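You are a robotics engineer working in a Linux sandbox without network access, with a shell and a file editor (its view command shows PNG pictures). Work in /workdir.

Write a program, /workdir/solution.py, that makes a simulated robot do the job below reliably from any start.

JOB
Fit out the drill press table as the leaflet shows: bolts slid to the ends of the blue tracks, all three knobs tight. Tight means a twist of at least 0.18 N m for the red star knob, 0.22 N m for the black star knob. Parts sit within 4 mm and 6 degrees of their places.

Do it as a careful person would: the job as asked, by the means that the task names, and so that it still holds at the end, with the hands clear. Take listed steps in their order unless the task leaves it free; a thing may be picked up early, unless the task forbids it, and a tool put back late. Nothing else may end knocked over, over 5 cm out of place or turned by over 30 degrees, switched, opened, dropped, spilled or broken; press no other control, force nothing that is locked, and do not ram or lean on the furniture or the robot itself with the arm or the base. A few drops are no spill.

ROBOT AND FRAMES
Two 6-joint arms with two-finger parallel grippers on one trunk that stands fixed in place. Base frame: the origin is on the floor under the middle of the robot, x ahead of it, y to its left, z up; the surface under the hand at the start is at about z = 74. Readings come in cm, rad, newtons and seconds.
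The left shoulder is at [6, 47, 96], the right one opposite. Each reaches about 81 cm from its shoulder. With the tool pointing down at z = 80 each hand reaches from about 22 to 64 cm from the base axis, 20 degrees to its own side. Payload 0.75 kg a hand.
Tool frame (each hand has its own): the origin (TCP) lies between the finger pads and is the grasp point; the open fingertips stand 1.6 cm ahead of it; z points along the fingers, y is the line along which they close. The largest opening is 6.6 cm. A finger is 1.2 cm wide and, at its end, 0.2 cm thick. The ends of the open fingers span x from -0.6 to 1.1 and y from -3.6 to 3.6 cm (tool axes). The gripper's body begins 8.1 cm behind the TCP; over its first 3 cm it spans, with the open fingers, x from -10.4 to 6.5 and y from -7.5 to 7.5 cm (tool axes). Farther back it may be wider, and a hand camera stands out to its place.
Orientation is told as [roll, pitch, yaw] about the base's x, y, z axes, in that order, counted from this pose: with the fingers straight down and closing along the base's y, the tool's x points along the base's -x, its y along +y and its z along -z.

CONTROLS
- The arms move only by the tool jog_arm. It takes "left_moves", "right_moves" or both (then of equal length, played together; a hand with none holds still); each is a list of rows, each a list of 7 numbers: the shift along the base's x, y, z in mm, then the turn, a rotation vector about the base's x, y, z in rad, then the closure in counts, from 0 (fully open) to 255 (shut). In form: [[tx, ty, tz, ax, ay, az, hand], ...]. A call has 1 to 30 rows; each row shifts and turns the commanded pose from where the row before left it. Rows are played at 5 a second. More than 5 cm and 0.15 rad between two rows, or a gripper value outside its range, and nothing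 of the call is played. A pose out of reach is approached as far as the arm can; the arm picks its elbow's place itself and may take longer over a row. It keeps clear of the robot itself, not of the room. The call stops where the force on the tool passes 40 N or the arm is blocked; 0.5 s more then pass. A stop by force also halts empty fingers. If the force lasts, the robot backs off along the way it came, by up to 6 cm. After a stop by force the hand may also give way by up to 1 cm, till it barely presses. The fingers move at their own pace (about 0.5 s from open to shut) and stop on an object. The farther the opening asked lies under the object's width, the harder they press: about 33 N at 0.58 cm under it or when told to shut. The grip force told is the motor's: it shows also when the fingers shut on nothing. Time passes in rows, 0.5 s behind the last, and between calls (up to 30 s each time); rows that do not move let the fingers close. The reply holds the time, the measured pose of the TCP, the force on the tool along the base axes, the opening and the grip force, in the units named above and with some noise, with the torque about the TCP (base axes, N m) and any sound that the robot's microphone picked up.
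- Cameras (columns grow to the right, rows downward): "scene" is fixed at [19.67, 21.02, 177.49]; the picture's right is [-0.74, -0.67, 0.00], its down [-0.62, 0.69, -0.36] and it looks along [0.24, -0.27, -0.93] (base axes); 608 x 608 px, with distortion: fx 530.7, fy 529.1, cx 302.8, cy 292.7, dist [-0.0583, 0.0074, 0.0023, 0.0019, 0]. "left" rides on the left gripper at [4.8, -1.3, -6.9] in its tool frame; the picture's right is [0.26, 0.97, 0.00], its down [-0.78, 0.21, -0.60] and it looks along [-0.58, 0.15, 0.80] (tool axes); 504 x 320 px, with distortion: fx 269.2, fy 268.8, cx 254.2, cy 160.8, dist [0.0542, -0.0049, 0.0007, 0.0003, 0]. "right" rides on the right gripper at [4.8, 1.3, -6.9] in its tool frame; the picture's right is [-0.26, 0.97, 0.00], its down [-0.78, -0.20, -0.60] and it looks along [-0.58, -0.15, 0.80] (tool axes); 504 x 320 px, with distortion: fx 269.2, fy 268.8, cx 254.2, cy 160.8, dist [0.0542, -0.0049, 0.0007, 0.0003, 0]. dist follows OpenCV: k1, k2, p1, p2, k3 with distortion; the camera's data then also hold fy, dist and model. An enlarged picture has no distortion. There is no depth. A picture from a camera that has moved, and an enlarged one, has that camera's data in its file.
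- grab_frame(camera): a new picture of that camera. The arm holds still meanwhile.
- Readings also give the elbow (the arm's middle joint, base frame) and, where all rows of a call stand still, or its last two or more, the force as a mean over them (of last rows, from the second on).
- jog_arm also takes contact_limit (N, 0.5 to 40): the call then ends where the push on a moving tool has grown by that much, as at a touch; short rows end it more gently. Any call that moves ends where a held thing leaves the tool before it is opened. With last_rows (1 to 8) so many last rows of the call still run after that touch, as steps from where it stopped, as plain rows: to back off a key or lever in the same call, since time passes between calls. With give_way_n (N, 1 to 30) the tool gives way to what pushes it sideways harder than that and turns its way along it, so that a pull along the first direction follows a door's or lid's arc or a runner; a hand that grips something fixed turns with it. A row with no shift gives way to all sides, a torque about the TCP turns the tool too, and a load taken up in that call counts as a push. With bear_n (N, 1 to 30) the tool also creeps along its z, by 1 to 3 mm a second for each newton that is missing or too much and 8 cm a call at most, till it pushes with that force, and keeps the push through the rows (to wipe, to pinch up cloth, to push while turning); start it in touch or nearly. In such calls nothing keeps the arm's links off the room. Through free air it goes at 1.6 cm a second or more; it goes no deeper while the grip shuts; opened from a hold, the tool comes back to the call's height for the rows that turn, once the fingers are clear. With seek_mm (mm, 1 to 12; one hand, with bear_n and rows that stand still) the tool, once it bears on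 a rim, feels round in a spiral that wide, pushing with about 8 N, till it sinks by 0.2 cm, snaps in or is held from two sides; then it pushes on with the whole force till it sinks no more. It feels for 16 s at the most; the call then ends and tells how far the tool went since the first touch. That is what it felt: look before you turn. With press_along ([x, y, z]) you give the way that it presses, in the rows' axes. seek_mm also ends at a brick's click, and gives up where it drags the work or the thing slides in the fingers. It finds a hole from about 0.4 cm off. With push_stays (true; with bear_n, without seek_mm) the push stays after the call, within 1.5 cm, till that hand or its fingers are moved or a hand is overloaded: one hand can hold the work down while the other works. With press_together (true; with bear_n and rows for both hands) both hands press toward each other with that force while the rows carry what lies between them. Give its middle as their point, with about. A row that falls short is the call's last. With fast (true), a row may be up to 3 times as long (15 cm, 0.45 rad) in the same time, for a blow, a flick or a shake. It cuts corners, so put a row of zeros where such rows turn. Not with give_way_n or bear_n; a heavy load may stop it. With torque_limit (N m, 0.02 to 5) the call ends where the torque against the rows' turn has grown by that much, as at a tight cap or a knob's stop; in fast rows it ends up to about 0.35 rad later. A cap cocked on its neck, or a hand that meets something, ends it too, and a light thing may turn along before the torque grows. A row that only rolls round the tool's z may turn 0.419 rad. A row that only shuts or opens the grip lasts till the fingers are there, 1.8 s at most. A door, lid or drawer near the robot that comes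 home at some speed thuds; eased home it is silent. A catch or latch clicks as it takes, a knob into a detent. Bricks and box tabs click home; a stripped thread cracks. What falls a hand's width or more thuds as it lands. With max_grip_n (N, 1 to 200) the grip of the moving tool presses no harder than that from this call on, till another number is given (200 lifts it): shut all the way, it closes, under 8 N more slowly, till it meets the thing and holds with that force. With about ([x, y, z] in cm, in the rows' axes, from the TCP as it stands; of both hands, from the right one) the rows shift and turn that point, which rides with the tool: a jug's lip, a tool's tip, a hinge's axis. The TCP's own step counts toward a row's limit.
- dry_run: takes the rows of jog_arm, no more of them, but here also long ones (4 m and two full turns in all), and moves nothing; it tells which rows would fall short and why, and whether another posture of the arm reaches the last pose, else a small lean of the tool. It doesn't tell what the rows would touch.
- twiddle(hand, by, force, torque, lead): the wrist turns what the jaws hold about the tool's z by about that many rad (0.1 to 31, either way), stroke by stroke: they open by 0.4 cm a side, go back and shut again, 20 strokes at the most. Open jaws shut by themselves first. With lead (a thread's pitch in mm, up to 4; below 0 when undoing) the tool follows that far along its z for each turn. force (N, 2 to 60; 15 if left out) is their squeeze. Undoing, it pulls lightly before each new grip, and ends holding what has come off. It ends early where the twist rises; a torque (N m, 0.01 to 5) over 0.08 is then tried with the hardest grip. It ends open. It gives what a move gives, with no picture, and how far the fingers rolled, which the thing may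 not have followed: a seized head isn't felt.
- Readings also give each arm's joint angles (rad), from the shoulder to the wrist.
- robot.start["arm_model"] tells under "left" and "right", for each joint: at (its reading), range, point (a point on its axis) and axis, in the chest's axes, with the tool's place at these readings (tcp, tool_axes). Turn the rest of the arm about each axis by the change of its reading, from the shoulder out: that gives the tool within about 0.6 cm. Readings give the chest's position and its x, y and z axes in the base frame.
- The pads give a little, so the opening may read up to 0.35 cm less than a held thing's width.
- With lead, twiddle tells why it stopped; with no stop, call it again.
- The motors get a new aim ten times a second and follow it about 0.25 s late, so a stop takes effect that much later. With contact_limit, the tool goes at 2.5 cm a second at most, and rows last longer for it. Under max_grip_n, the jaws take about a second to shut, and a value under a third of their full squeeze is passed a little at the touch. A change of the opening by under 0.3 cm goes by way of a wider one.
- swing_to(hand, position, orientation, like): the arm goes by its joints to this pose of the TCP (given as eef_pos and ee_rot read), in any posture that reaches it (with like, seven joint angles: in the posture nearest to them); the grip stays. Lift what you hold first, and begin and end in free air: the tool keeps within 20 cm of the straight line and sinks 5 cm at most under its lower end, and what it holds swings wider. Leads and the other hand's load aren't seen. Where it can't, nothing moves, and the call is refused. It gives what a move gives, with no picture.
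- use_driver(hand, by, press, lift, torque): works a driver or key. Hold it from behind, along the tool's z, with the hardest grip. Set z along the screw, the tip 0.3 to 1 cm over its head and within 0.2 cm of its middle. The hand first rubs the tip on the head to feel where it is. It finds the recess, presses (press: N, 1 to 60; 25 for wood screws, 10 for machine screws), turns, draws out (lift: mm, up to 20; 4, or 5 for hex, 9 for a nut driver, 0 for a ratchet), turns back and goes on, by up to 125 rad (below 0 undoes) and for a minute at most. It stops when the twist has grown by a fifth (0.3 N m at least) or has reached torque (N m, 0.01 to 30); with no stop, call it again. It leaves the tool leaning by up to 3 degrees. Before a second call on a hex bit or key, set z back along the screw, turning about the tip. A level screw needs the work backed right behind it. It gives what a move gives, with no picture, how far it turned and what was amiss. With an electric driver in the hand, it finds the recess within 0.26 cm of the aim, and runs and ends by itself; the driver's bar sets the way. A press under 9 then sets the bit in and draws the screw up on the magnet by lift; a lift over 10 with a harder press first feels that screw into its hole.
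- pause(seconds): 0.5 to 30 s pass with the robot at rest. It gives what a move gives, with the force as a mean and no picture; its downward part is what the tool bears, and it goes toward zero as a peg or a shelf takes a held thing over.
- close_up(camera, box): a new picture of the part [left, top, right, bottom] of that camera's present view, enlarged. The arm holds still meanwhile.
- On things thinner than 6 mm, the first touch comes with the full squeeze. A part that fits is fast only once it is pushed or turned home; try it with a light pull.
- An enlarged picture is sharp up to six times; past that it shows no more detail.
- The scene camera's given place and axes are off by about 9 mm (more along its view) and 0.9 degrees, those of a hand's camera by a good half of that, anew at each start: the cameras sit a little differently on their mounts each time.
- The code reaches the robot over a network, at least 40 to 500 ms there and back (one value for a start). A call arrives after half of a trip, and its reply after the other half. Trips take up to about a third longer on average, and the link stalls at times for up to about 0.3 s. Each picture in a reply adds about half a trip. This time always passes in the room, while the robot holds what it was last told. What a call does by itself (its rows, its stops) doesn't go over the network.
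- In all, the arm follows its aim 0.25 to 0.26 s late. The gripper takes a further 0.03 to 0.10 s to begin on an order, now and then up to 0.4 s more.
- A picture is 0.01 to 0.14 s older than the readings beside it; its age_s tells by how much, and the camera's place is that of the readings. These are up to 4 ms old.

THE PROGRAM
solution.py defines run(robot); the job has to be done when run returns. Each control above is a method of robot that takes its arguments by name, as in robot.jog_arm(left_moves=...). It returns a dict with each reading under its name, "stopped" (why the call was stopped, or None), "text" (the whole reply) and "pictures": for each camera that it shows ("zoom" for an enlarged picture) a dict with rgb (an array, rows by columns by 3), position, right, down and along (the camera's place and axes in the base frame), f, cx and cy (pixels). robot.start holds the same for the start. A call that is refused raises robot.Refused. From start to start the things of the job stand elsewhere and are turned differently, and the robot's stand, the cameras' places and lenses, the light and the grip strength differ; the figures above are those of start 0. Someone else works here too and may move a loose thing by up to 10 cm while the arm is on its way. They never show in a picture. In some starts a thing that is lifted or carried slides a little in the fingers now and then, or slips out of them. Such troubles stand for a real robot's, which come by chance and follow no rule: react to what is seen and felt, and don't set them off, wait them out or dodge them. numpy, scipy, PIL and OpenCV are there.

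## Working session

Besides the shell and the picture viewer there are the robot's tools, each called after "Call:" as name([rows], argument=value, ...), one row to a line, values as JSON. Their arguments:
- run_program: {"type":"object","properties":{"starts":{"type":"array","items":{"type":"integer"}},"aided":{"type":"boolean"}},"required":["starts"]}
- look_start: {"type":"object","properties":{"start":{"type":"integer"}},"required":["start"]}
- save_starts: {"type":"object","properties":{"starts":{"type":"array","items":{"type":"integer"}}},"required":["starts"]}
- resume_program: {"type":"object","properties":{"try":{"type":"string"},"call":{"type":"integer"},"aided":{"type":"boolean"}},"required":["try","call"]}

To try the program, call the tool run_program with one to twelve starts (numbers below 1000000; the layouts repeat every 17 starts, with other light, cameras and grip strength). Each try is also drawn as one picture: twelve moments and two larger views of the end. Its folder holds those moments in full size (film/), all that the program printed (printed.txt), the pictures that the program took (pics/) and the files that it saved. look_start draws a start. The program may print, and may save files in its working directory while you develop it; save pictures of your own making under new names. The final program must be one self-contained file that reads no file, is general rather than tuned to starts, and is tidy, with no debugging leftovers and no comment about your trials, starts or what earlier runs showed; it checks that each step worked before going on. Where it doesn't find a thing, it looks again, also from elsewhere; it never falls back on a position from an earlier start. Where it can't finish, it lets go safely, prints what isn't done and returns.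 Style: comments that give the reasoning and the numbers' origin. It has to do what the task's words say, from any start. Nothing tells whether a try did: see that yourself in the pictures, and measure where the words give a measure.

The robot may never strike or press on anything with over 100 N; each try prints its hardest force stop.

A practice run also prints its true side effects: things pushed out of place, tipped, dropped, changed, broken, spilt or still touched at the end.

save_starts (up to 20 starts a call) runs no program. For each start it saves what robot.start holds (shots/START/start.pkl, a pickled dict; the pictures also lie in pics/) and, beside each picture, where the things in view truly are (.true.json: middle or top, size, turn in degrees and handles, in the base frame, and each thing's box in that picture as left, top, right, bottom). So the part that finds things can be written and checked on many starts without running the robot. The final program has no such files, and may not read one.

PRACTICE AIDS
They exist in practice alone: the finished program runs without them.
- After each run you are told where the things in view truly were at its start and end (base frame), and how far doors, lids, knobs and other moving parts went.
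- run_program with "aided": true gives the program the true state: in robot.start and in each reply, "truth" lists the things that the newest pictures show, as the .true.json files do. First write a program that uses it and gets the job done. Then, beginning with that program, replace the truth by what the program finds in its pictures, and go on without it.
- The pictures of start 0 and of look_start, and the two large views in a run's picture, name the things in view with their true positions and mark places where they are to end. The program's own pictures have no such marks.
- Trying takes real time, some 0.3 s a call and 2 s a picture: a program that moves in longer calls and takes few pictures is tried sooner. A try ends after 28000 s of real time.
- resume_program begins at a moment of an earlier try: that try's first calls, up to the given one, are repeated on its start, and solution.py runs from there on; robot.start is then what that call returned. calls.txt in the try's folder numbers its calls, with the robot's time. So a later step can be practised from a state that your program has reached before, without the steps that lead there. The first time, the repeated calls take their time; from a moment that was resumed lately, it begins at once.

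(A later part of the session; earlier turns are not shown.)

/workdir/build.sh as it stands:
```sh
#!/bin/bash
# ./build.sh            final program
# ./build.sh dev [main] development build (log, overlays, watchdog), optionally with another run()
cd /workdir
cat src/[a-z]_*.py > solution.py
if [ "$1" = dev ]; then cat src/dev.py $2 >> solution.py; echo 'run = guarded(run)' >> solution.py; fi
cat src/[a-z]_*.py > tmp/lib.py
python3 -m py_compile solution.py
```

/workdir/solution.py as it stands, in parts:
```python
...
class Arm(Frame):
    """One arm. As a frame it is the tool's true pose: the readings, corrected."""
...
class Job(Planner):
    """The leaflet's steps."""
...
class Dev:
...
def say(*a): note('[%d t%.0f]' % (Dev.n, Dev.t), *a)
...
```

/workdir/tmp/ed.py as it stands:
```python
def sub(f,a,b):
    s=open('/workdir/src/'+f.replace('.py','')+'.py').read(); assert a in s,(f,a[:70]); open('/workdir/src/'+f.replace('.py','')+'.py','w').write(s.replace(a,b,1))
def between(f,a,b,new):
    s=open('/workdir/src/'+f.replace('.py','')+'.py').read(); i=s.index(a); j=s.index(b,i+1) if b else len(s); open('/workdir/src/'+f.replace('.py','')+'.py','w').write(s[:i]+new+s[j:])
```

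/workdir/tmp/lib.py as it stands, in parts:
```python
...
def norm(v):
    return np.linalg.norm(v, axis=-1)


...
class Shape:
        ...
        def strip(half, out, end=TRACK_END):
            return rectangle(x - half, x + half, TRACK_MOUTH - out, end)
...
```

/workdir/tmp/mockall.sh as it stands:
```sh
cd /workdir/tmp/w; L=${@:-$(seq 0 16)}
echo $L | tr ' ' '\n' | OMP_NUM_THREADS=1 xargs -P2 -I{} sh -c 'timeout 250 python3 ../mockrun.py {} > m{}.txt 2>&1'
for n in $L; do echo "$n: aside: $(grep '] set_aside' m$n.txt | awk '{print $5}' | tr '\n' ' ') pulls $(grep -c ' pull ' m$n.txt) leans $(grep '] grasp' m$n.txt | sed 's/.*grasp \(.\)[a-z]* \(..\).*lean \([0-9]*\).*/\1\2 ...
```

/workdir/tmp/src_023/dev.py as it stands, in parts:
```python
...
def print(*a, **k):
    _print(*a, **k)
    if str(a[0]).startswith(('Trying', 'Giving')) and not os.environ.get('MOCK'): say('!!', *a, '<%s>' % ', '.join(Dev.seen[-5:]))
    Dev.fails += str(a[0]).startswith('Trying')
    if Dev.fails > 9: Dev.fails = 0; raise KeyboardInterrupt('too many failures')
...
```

```bash
cd /workdir && grep -c '!!' tmp/w/m2.txt tmp/w/m9.txt; sed -n 1,166p src/dev.py | cut -c1-220 | sed -n '1,30p;76,166p'
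```

```text
tmp/w/m2.txt:0
tmp/w/m9.txt:0
# ================================================================ development only
import ctypes, gzip, os, pickle, sys, threading, time, traceback, types
np.set_printoptions(precision=2, suppress=True, linewidth=200)
LIMIT = 4200; TRUTH = {}
class Dev:
    n = 0; fails = 0; shares = []; seen = []; log = []; truth = {}; pics = 0; t0 = 0; t = 0; k = 0
    def __init__(s, robot):
        s.r = robot; s.start = robot.start; s.Refused = robot.Refused; s.keep('start', {}, robot.start)
    def keep(s, name, kw, r):
        d = {k: v for k, v in r.items() if k not in ('pictures', 'text')}
        if r.get('stopped') or name not in ('jog_arm', 'grab_frame', 'close_up', 'start', 'swing_to'):
            note('   #%d %s %s' % (Dev.n, name, ' | '.join(l for l in r['text'].split('\n') if not l.startswith(('left_', 'right_', 'chest', 't:')) and 'joints allow' not in l)))
        else:
            for l in r['text'].split('\n'):
                if 'sound' in l or 'heard' in l: note('   #%d %s' % (Dev.n, l))
        Dev.t = r.get('t', Dev.t); Dev.log.append((name, kw, d))
        if r.get('truth'):
            Dev.truth = r['truth']
            for t in r['truth']: TRUTH[t['name'], tuple(t['centre'])] = t
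    def __getattr__(s, name):
        def call(**kw):
            if time.time() - Dev.t0 > LIMIT: raise KeyboardInterrupt('watchdog')
            Dev.n += 1; Dev.pics += name in ('grab_frame', 'close_up')
            r = getattr(s.r, name)(**kw); s.keep(name, kw, r); return r
        return call
def note(*a):
    if os.environ.get('MOCK') or os.environ.get('NOSNAP'): print(*a, flush=True)
    else:
        with open('trace.txt', 'a') as f: print(*a, file=f)
def say(*a): note('[%d t%.0f]' % (Dev.n, Dev.t), *a)
    for v in list(globals().values()):
        if isinstance(v, type) and v.__module__ == __name__: v.__module__ = 'solution'
def snap(job, name, a, k):
    if os.environ.get('MOCK') or os.environ.get('NOSNAP'): return
    names = {id(v): n for n, v in named_shapes().items()}
    class P(pickle.Pickler):
        def persistent_id(s, o):
            if isinstance(o, Shape) and id(o) in names: return ('shape', names[id(o)])
            if isinstance(o, Dev): return ('robot',)
            if isinstance(o, dict) and 'stopped' in o: return ('reply', pickle.dumps({k: v for k, v in o.items() if k not in ('pictures', 'arm_model')}))
            if isinstance(o, np.ndarray) and o.ndim == 3 and o.size > 300000: return ('rgb', getattr(o, 'shape'))
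    with gzip.open('s%04d_%s.pkl' % (Dev.n, name), 'wb', 1) as f: P(f).dump((job, name, a, k, Dev.n, Dev.pics))
def unsnap(path, robot):
    class U(pickle.Unpickler):
        def persistent_load(s, p):
            return named_shapes().get(p[1]) if p[0] == 'shape' else robot if p[0] == 'robot' else pickle.loads(p[1]) if p[0] == 'reply' else None
        def find_class(s, module, name):
            return globals()[name] if module == 'solution' else super().find_class(module, name)
    job, name, a, k, Dev.n, Dev.pics = U(gzip.open(path)).load()
    for arm in job.arms: arm.note(arm.reply) if 0 else refresh(arm)
    return job, name, a, k
def refresh(arm):
    if not hasattr(arm, 'jaws'): arm.jaws = arm.fingers[0]; arm.jaws.name = 'fingers'; arm.jaws.put(np.eye(4), np.zeros(6), arm)
    arm.jaws.shape = jaws_shape(round(arm.gap, 2))
def trace(cls, name, after=None, before=None):
    f = getattr(cls, name)
    def g(self, *a, **k):
        if not any(isinstance(x, Picture) for x in a): snap(self, name, a, k)
        if before: say(name, before(self, *a, **k))
        r = f(self, *a, **k)
        if after: say(name, after(self, r, *a, **k), '<%s>' % ', '.join(Dev.seen[-5:])); Dev.seen = []
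        return r
    setattr(cls, name, g)
def errs(j):
    out = []
    for t in j.things:
        if not t.known or t.parent: continue
        key = {'table': 'press table', 'black knob': 'black', 'red knob': 'red star', 'fence': 'cherry fence'}.get(t.name, t.name)
        ts = [x for x in TRUTH.values() if key in x['name']]; P = t.pose()
        if ts and t.name != 'leaflet':
            x = min(ts, key=lambda x: norm(P[:2, 3] - x['centre'][:2])); out.append('%s %.1f/%.0f' % (t.name[:3], norm(P[:2, 3] - x['centre'][:2]), np.degrees(wrap(yaw_of(P) - np.radians(x['yaw']), t.shape.period))))
    return ' '.join(out) + ' leaf %s' % j.leaflet.known + ' off ' + ' '.join(str(np.rint(j.belief.x[a.offsets] * 1e3).astype(int)) for a in j.arms)
trace(Job, 'calibrate', lambda j, r, arm: '%s %s' % (r, j.belief.x[arm.camera.own][:3])); trace(Job, 'recognise', lambda j, r, t: '%s %s' % (t.name, r))
trace(Job, 'recover', before=lambda j: 'doubted %s' % [t.name for t in j.things if t.doubted]); trace(Job, 'hook', lambda j, r, by: errs(j)); trace(Job, 'relocate', lambda j, r, t: versus(j, t))
for _n in ('fit_bolt', 'fit_plain', 'fit_knob', 'place_table'): trace(Job, _n)
trace(Job, 'push_home', lambda j, r, p: '%s short %.2f' % (p.name, p.short()), lambda j, p: 'before %.2f' % p.short())
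trace(Job, 'stand_up', lambda j, r, f: 'at %s lean %s' % (f.part.pose()[:3, 3], [round(np.degrees(np.arccos(-a.pose()[2, 2]))) for a in j.arms]), lambda j, f: 'guise %d on %s at %s; true %s' % (f.part.guises.index(f), f.
trace(Job, 'retrieve')
trace(Job, 'survey', lambda j, r: errs(j))
trace(Job, 'route', lambda j, r: '%s %s' % (r[0][-1], [t.name for t in r[1]]))
trace(Job, 'grasp', lambda j, r, arm, part: '%s %s %s gap %.2f lean %.0f miss %s' % (arm.side, part.name, r, arm.gap, np.degrees(np.arccos(-arm.pose()[2, 2])), arm.miss(part.pose() @ part.grips[part.grip], part.pad())[:3
trace(Job, 'watch', lambda j, r, arm, seat, *a: 'miss %s %s hand %s F %s %s' % (seat.miss(arm.held)[:3], np.degrees(seat.miss(arm.held)[3:]).round(), apply(arm.held.local(), arm.held.middle) - arm.held.pad(), np.round(ar
trace(Job, 'inspect', lambda j, r, arm, part: '%s %s %s' % (part.seated(), part.seat.miss(part)[:3], versus(j, part)))
trace(Job, 'set_aside', lambda j, r, part, *a: versus(j, part))
trace(Job, 'pull', lambda j, r, way: errs(j))
trace(Job, 'regrip', lambda j, r, arm: 'short %.2f %s off %s %s' % (j.fence.short(), arm.held.seat.miss(arm.held)[:3], apply(arm.held.local(), arm.held.middle) - arm.held.pad(), versus(j, arm.held).split('|')[-1]))
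_roll = Arm.roll
def roll(arm, by, *a):
    r = _roll(arm, by, *a)
    if by > 0: say('  tighten q6 %.3f tw %.2f gap %.2f' % (arm.q[5], arm.twist(), arm.gap))
    return r
Arm.roll = roll
_print = print
def print(*a, **k):
    _print(*a, **k)
    if str(a[0]).startswith(('Trying', 'Giving')) and not os.environ.get('MOCK'): say('!!', *a, '<%s>' % ', '.join(Dev.seen[-5:]))
    Dev.fails += str(a[0]).startswith('Trying')
    if Dev.fails > 9: Dev.fails = 0; raise KeyboardInterrupt('too many failures')
def guarded(main):
    def run(robot):
        register(); Dev.t0 = time.time(); me = threading.get_ident(); done = threading.Event()
        def dog():
            last = -1
            while not done.wait(120):
                if Dev.n == last or time.time() - Dev.t0 > LIMIT + 60:
                    print('WATCHDOG', flush=True)
                    ctypes.pythonapi.PyThreadState_SetAsyncExc(ctypes.c_ulong(me), ctypes.py_object(KeyboardInterrupt))
                    if not done.wait(60): os._exit(3)
                last = Dev.n
        threading.Thread(target=dog, daemon=True).start()
        try: main(Dev(robot))
        except BaseException as e:
            m = '%r at %s' % (e, ' '.join('%s:%d' % (f.name, f.lineno) for f in traceback.extract_tb(e.__traceback__) if f.name != 'g')); print(m); say(m)
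        finally:
            done.set(); print('end; pictures', Dev.pics, 'cpu %.0f real %.0f' % (time.process_time(), time.time() - Dev.t0)); pickle.dump(Dev.log, open('log.pkl', 'wb'))
    return run
def resumed(robot):
    import base64, io
    job, name, a, k = unsnap(io.BytesIO(base64.b64decode(SNAP)), robot)
    for arm in job.arms: arm.robot = robot; arm.reply = robot.start
    return job, name, a, k
```

```bash
cd /workdir && PYTHONPATH=tmp python3 - <<'EOF'
from ed import *
sub('dev','''_roll = Arm.roll
''','''_caught = Job.caught
def caught(arm):
    n = len(Dev.log); r = _caught(arm); z = lambda i, w: Dev.log[i][2].get(arm.side + w, [0, 0, 0])[2]
    say('caught', r, [(round(z(i, '_eef_pos') - z(n - 1, '_eef_pos'), 2), z(i, '_force')) for i in range(n, len(Dev.log))]); return r
Job.caught = staticmethod(caught)
_roll = Arm.roll
''')
EOF
./build.sh dev && bash tmp/mockall.sh 5 7 && grep caught tmp/w/m5.txt | head -3 && grep -c '!!' tmp/w/m5.txt tmp/w/m7.txt; tail -4 solution.py; cp -r src tmp/src_024
```

```text
5: aside: knob knob block  pulls 1 leans rre0 rta18 rbo10 lbo0 rbo0 rbo0 lin10 lfe25 rwa18 rwa0 rbl0 lbl0 rbl0 lst10 rst0 rre0   end; pictures
7: aside: knob knob block  pulls 1 leans rre0 rta18 rbo10 lbo0 rbo0 rbo0 lin10 lfe25 rwa25 rwa0 rbl0 rbl0 lbl0 lst11 rst0 rre0   end; pictures
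[351 t564] caught False [(np.float64(1.25), 0), (np.float64(2.29), 0)]
[474 t821] caught False [(np.float64(0.94), 0), (np.float64(1.93), 0)]
[654 t1168] caught False [(np.float64(1.21), 0), (np.float64(2.22), 0)]
tmp/w/m5.txt:0
tmp/w/m7.txt:0
    job, name, a, k = unsnap(io.BytesIO(base64.b64decode(SNAP)), robot)
    for arm in job.arms: arm.robot = robot; arm.reply = robot.start
    return job, name, a, k
run = guarded(run)
```

Call:
run_program(starts=[408,409,410,411,412,413,414,415,416,418,421,424], aided=false)

```text
start 408: the program ran to its end; ended at 1608 s after 791 calls; force stops 0; side effects: none; picture: runs/024_start408/film.png
truly, at the start (base frame, cm): drill press table middle [50.6, 2.0, 75.2], turned 98.0 degrees; square insert middle [49.4, 42.8, 74.7], turned -101.0 degrees; cherry fence middle [52.8, 25.4, 76.8], turned 1.0 degrees; stop block middle [35.6, 36.4, 75.9], turned -108.0 degrees; track bolt middle [43.7, -24.2, 77.2], turned -73.0 degrees; wide washer middle [46.6, -33.7, 76.3], turned -73.0 degrees; track bolt middle [45.2, -29.0, 77.2], turned -73.0 degrees; wide washer middle [48.1, -38.5, 76.3], turned -73.0 degrees; red star knob middle [71.0, -31.1, 75.1], turned 85.0 degrees; black star knob middle [55.3, -27.5, 75.1], turned 0.0 degrees; black star knob middle [33.1, -37.7, 75.1], turned -88.0 degrees; hardware board middle [45.9, -31.3, 75.1], turned -73.0 degrees
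truly, at the end (base frame, cm): drill press table middle [33.4, -7.1, 75.2], turned 100.0 degrees; square insert middle [34.5, -6.9, 75.7], turned 100.0 degrees; cherry fence middle [27.3, -8.2, 79.2], turned 100.0 degrees; stop block middle [26.9, -5.7, 79.3], turned -80.0 degrees; wide washer middle [25.6, 1.2, 80.1], turned -20.0 degrees; wide washer middle [28.9, -17.5, 80.1], turned -37.0 degrees; red star knob middle [26.9, -5.7, 82.3], turned 16.0 degrees; black star knob middle [25.6, 1.2, 81.3], turned 59.0 degrees; black star knob middle [28.8, -17.5, 81.3], turned -109.0 degrees; oak tool handle middle [49.5, -85.6, 80.5], turned -90.0 degrees; maple tool handle middle [49.5, -91.2, 80.5], turned -90.0 degrees; ebony tool handle middle [49.5, -96.8, 80.5], turned -90.0 degrees
All parts are in place and the knobs are tight.
end; pictures 166 cpu 111 real 2012

start 409: the program ran to its end; ended at 1566 s after 754 calls; force stops 0; side effects: none; picture: runs/024_start409/film.png
truly, at the start (base frame, cm): drill press table middle [45.1, 10.4, 75.2], turned 169.0 degrees; square insert middle [53.2, 28.5, 74.7], turned 107.0 degrees; cherry fence middle [38.7, 37.9, 76.8], turned -86.0 degrees; stop block middle [54.7, 37.3, 75.9], turned 148.0 degrees; track bolt middle [48.4, -19.2, 77.2], turned -88.0 degrees; wide washer middle [48.8, -29.2, 76.3], turned -88.0 degrees; track bolt middle [48.6, -24.2, 77.2], turned -88.0 degrees; wide washer middle [48.9, -34.2, 76.3], turned -88.0 degrees; red star knob middle [61.7, -34.3, 75.1], turned 94.0 degrees; black star knob middle [29.5, -15.7, 75.1], turned -152.0 degrees; black star knob middle [37.6, -17.5, 75.1], turned -134.0 degrees; hardware board middle [48.7, -26.7, 75.1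], turned -88.0 degrees
truly, at the end (base frame, cm): drill press table middle [38.7, -2.9, 75.2], turned 169.0 degrees; square insert middle [38.9, -1.7, 75.7], turned -11.0 degrees; cherry fence middle [37.5, -9.0, 79.2], turned 169.0 degrees; stop block middle [35.1, -8.4, 79.3], turned -11.0 degrees; wide washer middle [28.1, -7.2, 80.1], turned -86.0 degrees; wide washer middle [46.8, -10.8, 80.1], turned 4.0 degrees; red star knob middle [35.0, -8.5, 82.3], turned 82.0 degrees; black star knob middle [28.2, -7.2, 81.3], turned -164.0 degrees; black star knob middle [46.8, -10.7, 81.3], turned 138.0 degrees; oak tool handle middle [49.5, -85.6, 80.5], turned -90.0 degrees; maple tool handle middle [49.5, -91.2, 80.5], turned -90.0 degrees
Trying again: the stop block is not where it was.
All parts are in place and the knobs are tight.
end; pictures 167 cpu 101 real 1989

start 410: the program ran to its end; ended at 2084 s after 967 calls; force stops 0; side effects: none; picture: runs/024_start410/film.png
truly, at the start (base frame, cm): drill press table middle [49.2, 22.6, 75.2], turned 100.0 degrees; square insert middle [60.9, 50.2, 74.7], turned 161.0 degrees; cherry fence middle [40.9, 59.8, 76.8], turned -109.0 degrees; stop block middle [30.0, 32.7, 75.9], turned 53.0 degrees; track bolt middle [42.4, -3.6, 77.2], turned -110.0 degrees; wide washer middle [39.0, -13.0, 76.3], turned -110.0 degrees; track bolt middle [40.7, -8.3, 77.2], turned -110.0 degrees; wide washer middle [37.3, -17.7, 76.3], turned -110.0 degrees; red star knob middle [26.6, -28.7, 75.1], turned -161.0 degrees; black star knob middle [33.3, 6.1, 75.1], turned -82.0 degrees; black star knob middle [53.9, -6.4, 75.1], turned 71.0 degrees; hardware board middle [39.8, -10.7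, 75.1], turned -110.0 degrees; fence leaflet middle [76.5, 7.3, 87.3], turned -90.0 degrees
truly, at the end (base frame, cm): drill press table middle [31.4, 16.0, 75.2], turned 100.0 degrees; square insert middle [32.6, 16.2, 75.7], turned 100.0 degrees; cherry fence middle [25.2, 15.0, 79.2], turned 99.0 degrees; stop block middle [24.8, 17.5, 79.3], turned 99.0 degrees; wide washer middle [23.7, 24.4, 80.1], turned 36.0 degrees; wide washer middle [26.8, 5.7, 80.1], turned -104.0 degrees; red star knob middle [24.8, 17.5, 82.3], turned -50.0 degrees; black star knob middle [23.7, 24.3, 81.3], turned -111.0 degrees; black star knob middle [26.8, 5.6, 81.3], turned 45.0 degrees; oak tool handle middle [44.5, -70.6, 80.5], turned -90.0 degrees; maple tool handle middle [44.5, -76.2, 80.5], turned -90.0 degrees; ebony tool handle middle [44.5, -81.8, 80.5], turned -90.0 degrees; drying board middle [44.5, -79.0, 74.8], turned -90.0 degrees; padauk tool handle middle [44.5, -87.4, 80.5], turned -90.0 degrees
Trying again: the washer is not to be made out in the hand.
Trying again: the washer is not where it was.
All parts are in place and the knobs are tight.
end; pictures 246 cpu 174 real 2515

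start 411: the program ran to its end; ended at 1997 s after 873 calls; force stops 0; side effects: none; picture: runs/024_start411/film.png
truly, at the start (base frame, cm): drill press table middle [47.8, 10.3, 75.2], turned -109.0 degrees; square insert middle [36.5, 49.6, 74.7], turned 48.0 degrees; cherry fence middle [54.6, 34.8, 76.8], turned -165.0 degrees; stop block middle [51.7, 47.0, 75.9], turned 110.0 degrees; track bolt middle [52.5, -10.5, 77.2], turned -90.0 degrees; wide washer middle [52.5, -20.5, 76.3], turned -90.0 degrees; track bolt middle [52.5, -15.5, 77.2], turned -90.0 degrees; wide washer middle [52.5, -25.5, 76.3], turned -90.0 degrees; red star knob middle [43.6, -28.8, 75.1], turned -26.0 degrees; black star knob middle [69.5, -23.9, 75.1], turned 111.0 degrees; black star knob middle [31.0, -17.9, 75.1], turned -41.0 degrees; hardware board middle [52.5, -18.0, 75.1], turned -90.0 degrees
truly, at the end (base frame, cm): drill press table middle [37.1, 9.6, 75.2], turned -109.0 degrees; square insert middle [36.0, 10.0, 75.7], turned -19.0 degrees; cherry fence middle [43.0, 7.6, 79.2], turned -108.0 degrees; stop block middle [42.1, 5.3, 79.3], turned 72.0 degrees; wide washer middle [40.0, -1.4, 80.1], turned -45.0 degrees; red star knob middle [42.2, 5.2, 82.3], turned -12.0 degrees; black star knob middle [39.9, -1.4, 81.3], turned 162.0 degrees; black star knob middle [46.0, 16.6, 81.3], turned -28.0 degrees; oak tool handle middle [49.5, -75.6, 80.5], turned -90.0 degrees; maple tool handle middle [49.5, -81.2, 80.5], turned -90.0 degrees; ebony tool handle middle [49.5, -86.8, 80.5], turned -90.0 degrees; drying board middle [49.5, -84.0, 74.8], turned -90.0 degrees; padauk tool handle middle [49.5, -92.4, 80.5], turned -90.0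 degrees
Trying again: the washer is not where it was.
Trying again: the black knob does not go into its place.
All parts are in place and the knobs are tight.
end; pictures 218 cpu 202 real 2526

start 412: the program ran to its end; ended at 1725 s after 757 calls; force stops 0; side effects: none; picture: runs/024_start412/film.png
truly, at the start (base frame, cm): drill press table middle [53.7, 12.9, 75.2], turned 99.0 degrees; square insert middle [39.8, 46.6, 74.7], turned -169.0 degrees; cherry fence middle [47.3, 33.9, 76.8], turned -7.0 degrees; stop block middle [56.2, 52.2, 75.9], turned -62.0 degrees; track bolt middle [51.0, -9.2, 77.2], turned -94.0 degrees; wide washer middle [50.3, -19.2, 76.3], turned -94.0 degrees; track bolt middle [50.6, -14.2, 77.2], turned -94.0 degrees; wide washer middle [49.9, -24.1, 76.3], turned -94.0 degrees; red star knob middle [62.1, -23.9, 75.1], turned 44.0 degrees; black star knob middle [31.5, -23.2, 75.1], turned -90.0 degrees; black star knob middle [35.7, -32.1, 75.1], turned 33.0 degrees; hardware board middle [50.4, -16.7, 75.1], turned -94.0 degrees; fence leaflet middle [78.7, 20.3, 87.3], turned -89.0 degrees
truly, at the end (base frame, cm): drill press table middle [32.6, 5.7, 75.2], turned 96.0 degrees; square insert middle [33.8, 5.8, 75.7], turned 96.0 degrees; cherry fence middle [26.4, 5.0, 79.2], turned 96.0 degrees; stop block middle [26.1, 7.6, 79.3], turned -84.0 degrees; wide washer middle [25.4, 14.5, 80.1], turned -2.0 degrees; wide washer middle [27.4, -4.4, 80.1], turned -42.0 degrees; red star knob middle [26.1, 7.5, 82.3], turned -54.0 degrees; black star knob middle [25.4, 14.5, 81.3], turned -121.0 degrees; black star knob middle [27.4, -4.4, 81.3], turned 4.0 degrees; oak tool handle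 middle [49.5, -75.6, 80.5], turned -90.0 degrees; maple tool handle middle [49.5, -81.2, 80.5], turned -90.0 degrees; ebony tool handle middle [49.5, -86.8, 80.5], turned -90.0 degrees; drying board middle [49.5, -84.0, 74.8], turned -90.0 degrees; padauk tool handle middle [49.5, -92.4, 80.5], turned -90.0 degrees
All parts are in place and the knobs are tight.
end; pictures 166 cpu 108 real 2231

start 413: the program ran to its end; ended at 2054 s after 1004 calls; force stops 0; side effects: none; picture: runs/024_start413/film.png
truly, at the start (base frame, cm): drill press table middle [55.0, -4.1, 75.2], turned -94.0 degrees; square insert middle [50.4, 34.4, 74.7], turned -140.0 degrees; cherry fence middle [41.4, 18.0, 76.8], turned -8.0 degrees; stop block middle [60.4, 21.7, 75.9], turned -163.0 degrees; track bolt middle [46.6, -23.3, 77.2], turned -90.0 degrees; wide washer middle [46.7, -33.3, 76.3], turned -90.0 degrees; track bolt middle [46.7, -28.3, 77.2], turned -90.0 degrees; wide washer middle [46.7, -38.3, 76.3], turned -90.0 degrees; red star knob middle [36.0, -9.6, 75.1], turned -38.0 degrees; black star knob middle [38.1, -40.7, 75.1], turned 111.0 degrees; black star knob middle [44.9, -44.6, 75.1], turned 6.0 degrees; hardware board middle [46.7, -30.8, 75.1], turned -90.0 degrees
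truly, at the end (base frame, cm): drill press table middle [37.7, -3.9, 75.2], turned -85.0 degrees; square insert middle [36.5, -3.9, 75.7], turned 95.0 degrees; cherry fence middle [43.9, -3.3, 79.2], turned -84.0 degrees; stop block middle [44.2, -5.7, 79.3], turned 96.0 degrees; wide washer middle [44.9, -12.7, 80.1], turned -41.0 degrees; red star knob middle [44.1, -5.7, 82.3], turned -112.0 degrees; black star knob middle [42.9, 6.1, 81.3], turned -48.0 degrees; black star knob middle [44.8, -12.8, 81.3], turned 33.0 degrees; oak tool handle middle [49.5, -90.6, 80.5], turned -90.0 degrees; maple tool handle middle [49.5, -96.2, 80.5], turned -90.0 degrees
Trying again: the table is not where it was.
Trying again: the bolt does not go into its track.
Trying again: the bolt does not sit in its place.
Trying again: the bolt does not go into its track.
Trying again: the fence is not where it was.
All parts are in place and the knobs are tight.
end; pictures 240 cpu 207 real 2630

start 414: the program ran to its end; ended at 1726 s after 787 calls; force stops 0; side effects: none; picture: runs/024_start414/film.png
truly, at the start (base frame, cm): drill press table middle [48.7, 13.2, 75.2], turned -171.0 degrees; square insert middle [26.5, 24.0, 74.7], turned 61.0 degrees; cherry fence middle [46.7, 32.4, 76.8], turned -174.0 degrees; stop block middle [40.2, 47.8, 75.9], turned 146.0 degrees; track bolt middle [56.6, -3.9, 77.2], turned -118.0 degrees; wide washer middle [52.0, -12.7, 76.3], turned -118.0 degrees; track bolt middle [54.3, -8.3, 77.2], turned -118.0 degrees; wide washer middle [49.7, -17.2, 76.3], turned -118.0 degrees; red star knob middle [26.7, -13.4, 75.1], turned 18.0 degrees; black star knob middle [31.8, -20.8, 75.1], turned -21.0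 degrees; black star knob middle [46.4, -30.4, 75.1], turned -98.0 degrees; hardware board middle [53.2, -10.5, 75.1], turned -118.0 degrees
truly, at the end (base frame, cm): drill press table middle [34.6, 10.2, 75.2], turned -167.0 degrees; square insert middle [34.4, 11.4, 75.7], turned 12.0 degrees; cherry fence middle [36.0, 4.1, 79.2], turned -167.0 degrees; stop block middle [33.6, 3.7, 79.3], turned 13.0 degrees; wide washer middle [26.7, 2.1, 80.1], turned -46.0 degrees; red star knob middle [33.6, 3.6, 82.3], turned -74.0 degrees; black star knob middle [45.3, 6.2, 81.3], turned 66.0 degrees; black star knob middle [26.7, 2.1, 81.3], turned -98.0 degrees; oak tool handle middle [44.5, -70.6, 80.5], turned -90.0 degrees; maple tool handle middle [44.5, -76.2, 80.5], turned -90.0 degrees; ebony tool handle middle [44.5, -81.8, 80.5], turned -90.0 degrees; drying board middle [44.5, -79.0, 74.8], turned -90.0 degrees; padauk tool handle middle [44.5, -87.4, 80.5], turned -90.0 degrees
All parts are in place and the knobs are tight.
end; pictures 175 cpu 125 real 2106

start 415: the program ran to its end; ended at 1489 s after 734 calls; force stops 0; side effects: none; picture: runs/024_start415/film.png
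truly, at the start (base frame, cm): drill press table middle [53.5, 0.0, 75.2], turned -91.0 degrees; square insert middle [56.0, 41.4, 74.7], turned 128.0 degrees; cherry fence middle [46.3, 20.2, 76.8], turned -170.0 degrees; stop block middle [63.9, 32.2, 75.9], turned 177.0 degrees; track bolt middle [54.0, -21.5, 77.2], turned -72.0 degrees; wide washer middle [57.1, -31.0, 76.3], turned -72.0 degrees; track bolt middle [55.5, -26.2, 77.2], turned -72.0 degrees; wide washer middle [58.6, -35.7, 76.3], turned -72.0 degrees; red star knob middle [40.5, -17.9, 75.1], turned -91.0 degrees; black star knob middle [42.1, -35.0, 75.1], turned -133.0 degrees; black star knob middle [30.6, -30.0, 75.1], turned 142.0 degrees; hardware board middle [56.3, -28.6, 75.1], turned -72.0 degrees
truly, at the end (base frame, cm): drill press table middle [35.5, -2.1, 75.2], turned -93.0 degrees; square insert middle [34.3, -2.0, 75.7], turned -3.0 degrees; cherry fence middle [41.7, -2.5, 79.2], turned -93.0 degrees; stop block middle [41.6, -4.9, 79.3], turned 87.0 degrees; wide washer middle [41.2, -11.9, 80.1], turned -46.0 degrees; red star knob middle [41.6, -5.0, 82.3], turned -177.0 degrees; black star knob middle [41.2, -11.9, 81.3], turned 132.0 degrees; black star knob middle [42.2, 7.0, 81.3], turned -159.0 degrees; oak tool handle middle [49.5, -85.6, 80.5], turned -90.0 degrees; maple tool handle middle [49.5, -91.2, 80.5], turned -90.0 degrees; ebony tool handle middle [49.5, -96.8, 80.5], turned -90.0 degrees
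Trying again: the fence is not where it was.
All parts are in place and the knobs are tight.
end; pictures 167 cpu 134 real 1935

start 416: the program ran to its end; ended at 1666 s after 819 calls; force stops 0; side effects: none; picture: runs/024_start416/film.png
truly, at the start (base frame, cm): drill press table middle [44.1, 12.9, 75.2], turned 121.0 degrees; square insert middle [36.0, 35.0, 74.7], turned 175.0 degrees; cherry fence middle [55.5, 36.7, 76.8], turned -3.0 degrees; stop block middle [48.1, 53.7, 75.9], turned -165.0 degrees; track bolt middle [57.4, -8.8, 77.2], turned -92.0 degrees; wide washer middle [57.0, -18.8, 76.3], turned -92.0 degrees; track bolt middle [57.2, -13.8, 77.2], turned -92.0 degrees; wide washer middle [56.8, -23.8, 76.3], turned -92.0 degrees; red star knob middle [49.5, -37.3, 75.1], turned 137.0 degrees; black star knob middle [39.0, -14.8, 75.1], turned -146.0 degrees; black star knob middle [47.4, -23.3, 75.1], turned 49.0 degrees; hardware board middle [57.1, -16.3, 75.1], turned -92.0 degrees
truly, at the end (base frame, cm): drill press table middle [37.0, 1.9, 75.2], turned 121.0 degrees; square insert middle [38.0, 2.5, 75.7], turned 121.0 degrees; cherry fence middle [31.5, -1.2, 79.2], turned 120.0 degrees; stop block middle [30.3, 1.0, 79.3], turned 120.0 degrees; wide washer middle [26.7, 7.0, 80.1], turned -32.0 degrees; wide washer middle [36.3, -9.4, 80.1], turned -60.0 degrees; red star knob middle [30.2, 0.9, 82.3], turned 154.0 degrees; black star knob middle [26.8, 6.9, 81.3], turned -153.0 degrees; black star knob middle [36.4, -9.5, 81.3], turned 31.0 degrees; maple tool handle middle [49.5, -81.2, 80.5], turned -90.0 degrees; ebony tool handle middle [49.5, -86.8, 80.5], turned -90.0 degrees;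 drying board middle [49.5, -84.0, 74.8], turned -90.0 degrees; padauk tool handle middle [49.5, -92.4, 80.5], turned -90.0 degrees
All parts are in place and the knobs are tight.
end; pictures 177 cpu 133 real 2096

start 418: the program ran to its end; ended at 1611 s after 758 calls; force stops 0; side effects: none; picture: runs/024_start418/film.png
truly, at the start (base frame, cm): drill press table middle [47.3, 12.4, 75.2], turned 79.0 degrees; square insert middle [40.3, 41.9, 74.7], turned -114.0 degrees; cherry fence middle [46.2, 33.3, 76.8], turned 4.0 degrees; stop block middle [53.5, 48.5, 75.9], turned -24.0 degrees; track bolt middle [41.9, -9.1, 77.2], turned -66.0 degrees; wide washer middle [46.0, -18.2, 76.3], turned -66.0 degrees; track bolt middle [44.0, -13.6, 77.2], turned -66.0 degrees; wide washer middle [48.1, -22.7, 76.3], turned -66.0 degrees; red star knob middle [29.0, 12.3, 75.1], turned 59.0 degrees; black star knob middle [64.9, -22.6, 75.1], turned -44.0 degrees; black star knob middle [39.8, -37.8, 75.1], turned 176.0 degrees; hardware board middle [45.0, -15.9, 75.1], turned -66.0 degrees
truly, at the end (base frame, cm): drill press table middle [34.0, 12.8, 75.2], turned 81.0 degrees; square insert middle [35.1, 12.6, 75.7], turned -99.0 degrees; cherry fence middle [27.8, 13.9, 79.2], turned 81.0 degrees; stop block middle [28.1, 16.3, 79.3], turned -99.0 degrees; wide washer middle [26.3, 4.5, 80.1], turned -55.0 degrees; red star knob middle [28.2, 16.3, 82.3], turned 55.0 degrees; black star knob middle [29.4, 23.2, 81.3], turned -14.0 degrees; black star knob middle [26.3, 4.5, 81.3], turned 160.0 degrees; maple tool handle middle [49.5, -81.2, 80.5], turned -90.0 degrees; ebony tool handle middle [49.5, -86.8, 80.5],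 turned -90.0 degrees; drying board middle [49.5, -84.0, 74.8], turned -90.0 degrees; padauk tool handle middle [49.5, -92.4, 80.5], turned -90.0 degrees
All parts are in place and the knobs are tight.
end; pictures 172 cpu 116 real 2057

start 421: the program ran to its end; ended at 1950 s after 841 calls; force stops 0; side effects: none; picture: runs/024_start421/film.png
truly, at the start (base frame, cm): drill press table middle [48.1, 8.1, 75.2], turned 79.0 degrees; square insert middle [61.4, 31.3, 74.7], turned 7.0 degrees; cherry fence middle [47.8, 42.3, 76.8], turned -96.0 degrees; stop block middle [39.2, 39.7, 75.9], turned 155.0 degrees; track bolt middle [58.2, -16.2, 77.2], turned -102.0 degrees; wide washer middle [56.1, -26.0, 76.3], turned -102.0 degrees; track bolt middle [57.1, -21.1, 77.2], turned -102.0 degrees; wide washer middle [55.0, -30.9, 76.3], turned -102.0 degrees; red star knob middle [35.3, -20.0, 75.1], turned 20.0 degrees; black star knob middle [44.9, -29.5, 75.1], turned 30.0 degrees; black star knob middle [39.0, -43.0, 75.1], turned -178.0 degrees; hardware board middle [56.6, -23.6, 75.1], turned -102.0 degrees
truly, at the end (base frame, cm): drill press table middle [38.3, -6.0, 75.2], turned 79.0 degrees; square insert middle [39.5, -6.2, 75.7], turned -11.0 degrees; cherry fence middle [32.2, -4.8, 79.2], turned 79.0 degrees; stop block middle [32.7, -2.3, 79.3], turned 80.0 degrees; track bolt middle [34.0, 4.5, 78.4], turned -107.0 degrees; wide washer middle [33.9, 4.6, 80.1], turned -32.0 degrees; wide washer middle [30.5, -14.2, 80.1], turned -67.0 degrees; red star knob middle [32.6, -2.3, 82.3], turned 56.0 degrees; black star knob middle [34.0, 4.5, 81.3], turned 105.0 degrees; black star knob middle [30.4,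 -14.1, 81.3], turned -130.0 degrees; oak tool handle middle [54.5, -80.6, 80.5], turned -90.0 degrees; maple tool handle middle [54.5, -86.2, 80.5], turned -90.0 degrees
Trying again: the right camera does not show its fingers.
Trying again: the black knob is not where it was.
All parts are in place and the knobs are tight.
end; pictures 186 cpu 127 real 2369

start 424: the program ran to its end; ended at 1584 s after 770 calls; force stops 0; side effects: none; picture: runs/024_start424/film.png
truly, at the start (base frame, cm): drill press table middle [53.2, -0.1, 75.2], turned 170.0 degrees; square insert middle [41.4, 48.5, 74.7], turned 109.0 degrees; cherry fence middle [54.7, 23.3, 76.8], turned 179.0 degrees; stop block middle [31.7, 23.5, 75.9], turned -150.0 degrees; track bolt middle [58.7, -19.0, 77.2], turned -78.0 degrees; wide washer middle [60.7, -28.8, 76.3], turned -78.0 degrees; track bolt middle [59.7, -23.9, 77.2], turned -78.0 degrees; wide washer middle [61.7, -33.7, 76.3], turned -78.0 degrees; red star knob middle [46.0, -28.0, 75.1], turned -9.0 degrees; black star knob middle [28.3, -3.3, 75.1], turned 98.0 degrees; black star knob middle [41.1, -44.0, 75.1], turned 176.0 degrees; hardware board middle [60.2, -26.3, 75.1], turned -78.0 degrees
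truly, at the end (base frame, cm): drill press table middle [39.6, -11.2, 75.2], turned 172.0 degrees; square insert middle [39.8, -10.0, 75.7], turned -8.0 degrees; cherry fence middle [38.8, -17.3, 79.2], turned 171.0 degrees; stop block middle [36.2, -16.9, 79.3], turned 171.0 degrees; wide washer middle [29.3, -15.9, 80.1], turned 2.0 degrees; wide washer middle [48.1, -18.7, 80.1], turned -25.0 degrees; red star knob middle [36.3, -16.9, 82.3], turned -31.0 degrees; black star knob middle [29.4, -15.8, 81.3], turned 69.0 degrees; black star knob middle [48.2, -18.6, 81.3], turned -159.0 degrees; oak tool handle middle [49.5, -85.6, 80.5], turned -90.0 degrees; maple tool handle middle [49.5, -91.2, 80.5], turned -90.0 degrees; ebony tool handle middle [49.5, -96.8, 80.5], turned -90.0 degrees
Trying again: the insert is not where it was.
All parts are in place and the knobs are tight.
end; pictures 174 cpu 106 real 2022
```

```bash
cd /workdir; ls runs/024_start408 | grep -v '^[so][0-9]' ; cat > tmp/chk.py <<'EOF'
"""stdin lines: start | table x y yaw | insert x y yaw | fence x y yaw | block x y yaw | red x y | black x y | black x y"""
import sys,numpy as np
for l in sys.stdin:
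    if not l.strip(): continue
    p=[np.array(s.split(),float) for s in l.split('|')]; a=np.radians(p[1][2]); R=np.array([[np.cos(a),np.sin(a)],[-np.sin(a),np.cos(a)]])
    loc=[R@(q[:2]-p[1][:2]) for q in p[2:]]
    goal=[(0,-1.2),(0,6.24),(2.5,6.24),(2.5,6.24)]+[(9.5*np.sign(q[0]),6.24) for q in loc[4:]]
    print(int(p[0][0]),' '.join('%.2f'%np.linalg.norm(q-g) for q,g in zip(loc,goal)),'| yaw',[(q[2]-p[1][2]+m/2)%m-m/2 for q,m in zip(p[2:5],(90,360,180))])
EOF
python3 tmp/chk.py <<'EOF' | sed 's/np.float64//g'
408|33.4 -7.1 100|34.5 -6.9 100|27.3 -8.2 100|26.9 -5.7 -80|26.9 -5.7|25.6 1.2|28.8 -17.5
409|38.7 -2.9 169|38.9 -1.7 -11|37.5 -9.0 169|35.1 -8.4 -11|35.0 -8.5|28.2 -7.2|46.8 -10.7
410|31.4 16.0 100|32.6 16.2 100|25.2 15.0 99|24.8 17.5 99|24.8 17.5|23.7 24.3|26.8 5.6
411|37.1 9.6 -109|36.0 10.0 -19|43.0 7.6 -108|42.1 5.3 72|42.2 5.2|39.9 -1.4|46.0 16.6
412|32.6 5.7 96|33.8 5.8 96|26.4 5.0 96|26.1 7.6 -84|26.1 7.5|25.4 14.5|27.4 -4.4
413|37.7 -3.9 -85|36.5 -3.9 95|43.9 -3.3 -84|44.2 -5.7 96|44.1 -5.7|42.9 6.1|44.8 -12.8
414|34.6 10.2 -167|34.4 11.4 12|36.0 4.1 -167|33.6 3.7 13|33.6 3.6|45.3 6.2|26.7 2.1
415|35.5 -2.1 -93|34.3 -2.0 -3|41.7 -2.5 -93|41.6 -4.9 87|41.6 -5.0|41.2 -11.9|42.2 7.0
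416|37.0 1.9 121|38.0 2.5 121|31.5 -1.2 120|30.3 1.0 120|30.2 0.9|26.8 6.9|36.4 -9.5
418|34.0 12.8 81|35.1 12.6 -99|27.8 13.9 81|28.1 16.3 -99|28.2 16.3|29.4 23.2|26.3 4.5
421|38.3 -6.0 79|39.5 -6.2 -11|32.2 -4.8 79|32.7 -2.3 80|32.6 -2.3|34.0 4.5|30.4 -14.1
424|39.6 -11.2 172|39.8 -10.0 -8|38.8 -17.3 171|36.2 -16.9 171|36.3 -16.9|29.4 -15.8|48.2 -18.6
EOF
grep -h '] caught' runs/024_*/trace.txt | sed 's/np.float64//g' | cut -d' ' -f4- | tr '\n' ' '
```

```text
calls.txt
film
film.png
log.pkl
pics
printed.txt
solution.py
trace.txt
408 0.08 0.05 0.08 0.08 0.03 0.11 | yaw [(0.0), (0.0), (0.0)]
409 0.04 0.03 0.15 0.07 0.02 0.14 | yaw [(0.0), (0.0), (0.0)]
410 0.02 0.10 0.12 0.12 0.10 0.11 | yaw [(0.0), (-1.0), (-1.0)]
411 0.04 0.03 0.13 0.01 0.02 0.11 | yaw [(0.0), (1.0), (1.0)]
412 0.03 0.05 0.07 0.05 0.00 0.01 | yaw [(0.0), (0.0), (0.0)]
413 0.10 0.06 0.16 0.15 0.19 0.06 | yaw [(0.0), (1.0), (1.0)]
414 0.08 0.02 0.15 0.05 0.07 0.13 | yaw [(-1.0), (0.0), (0.0)]
415 0.04 0.08 0.02 0.08 0.04 0.07 | yaw [(0.0), (0.0), (0.0)]
416 0.03 0.19 0.18 0.18 0.08 0.15 | yaw [(0.0), (-1.0), (-1.0)]
418 0.09 0.13 0.14 0.06 0.09 0.12 | yaw [(0.0), (0.0), (0.0)]
421 0.04 0.03 0.07 0.08 0.02 0.05 | yaw [(0.0), (0.0), (1.0)]
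424 0.03 0.10 0.14 0.14 0.27 0.12 | yaw [(0.0), (-1.0), (-1.0)]
True [(0.12, -13.8), (0.08, 3.8)] True [(0.15, -17.5), (0.02, -2.4)] False [(0.74, -8.5), (1.44, -8.6)] True [(0.06, -15.8), (0.03, -4.1)] True [(0.2, -14.0), (0.09, 5.0)] True [(0.16, -14.7), (0.13, -3.3)] True [(0.15, -18.4), (0.01, 10.7)] True [(0.22, -19.0), (0.06, -0.3)] True [(0.22, -13.8), (0.02, -4.0)] False [(0.66, -9.4), (1.63, -8.9)] True [(0.05, -18.2), (0.01, -4.4)] True [(0.14, -13.8), (0.04, -4.1)] True [(0.08, -13.7), (0.1, -5.8)] True [(0.25, -14.6), (0.03, -4.6)] True [(0.25, -14.1), (0.03, -2.3)] True [(0.15, -17.9), (0.1, 5.2)] True [(0.09, -16.1), (0.01, -0.3)] True [(0.19, -11.7), (0.0, 9.7)] False [(0.85, -7.2), (1.46, -9.5)] False [(0.45, -9.5), (1.63, -5.0)] True [(0.09, -13.2), (0.01, -2.9)] True [(0.07, -16.1), (0.01, 2.4)] True [(0.29, -13.7), (0.08, -3.4)] True [(0.18, -14.4), (0.0, 6.8)] True [(0.03, -16.4), (0.02, -1.3)] True [(0.41, -13.2), (0.04, -3.0)] True [(0.2, -14.9), (0.02, 7.9)] True [(0.06, -15.0), (0.01, 6.3)] True [(0.12, -13.5), (0.04, 2.3)] True [(0.16, -15.3), (0.07, -1.5)] True [(0.26, -15.9), (-0.01, -6.3)] True [(0.28, -12.7), (0.03, -3.1)] True [(0.2, -19.6), (0.05, -1.9)] True [(0.14, -17.6), (-0.03, -0.7)] True [(0.12, -14.7), (-0.02, 9.6)] True [(0.23, -14.8), (0.06, 5.1)] True [(0.06, -14.9), (0.02, -2.0)] True [(0.18, -11.6), (0.0, 10.9)] True [(0.15, -15.9), (-0.03, 10.0)] True [(0.1, -18.3), (0.03, -2.2)] 
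```

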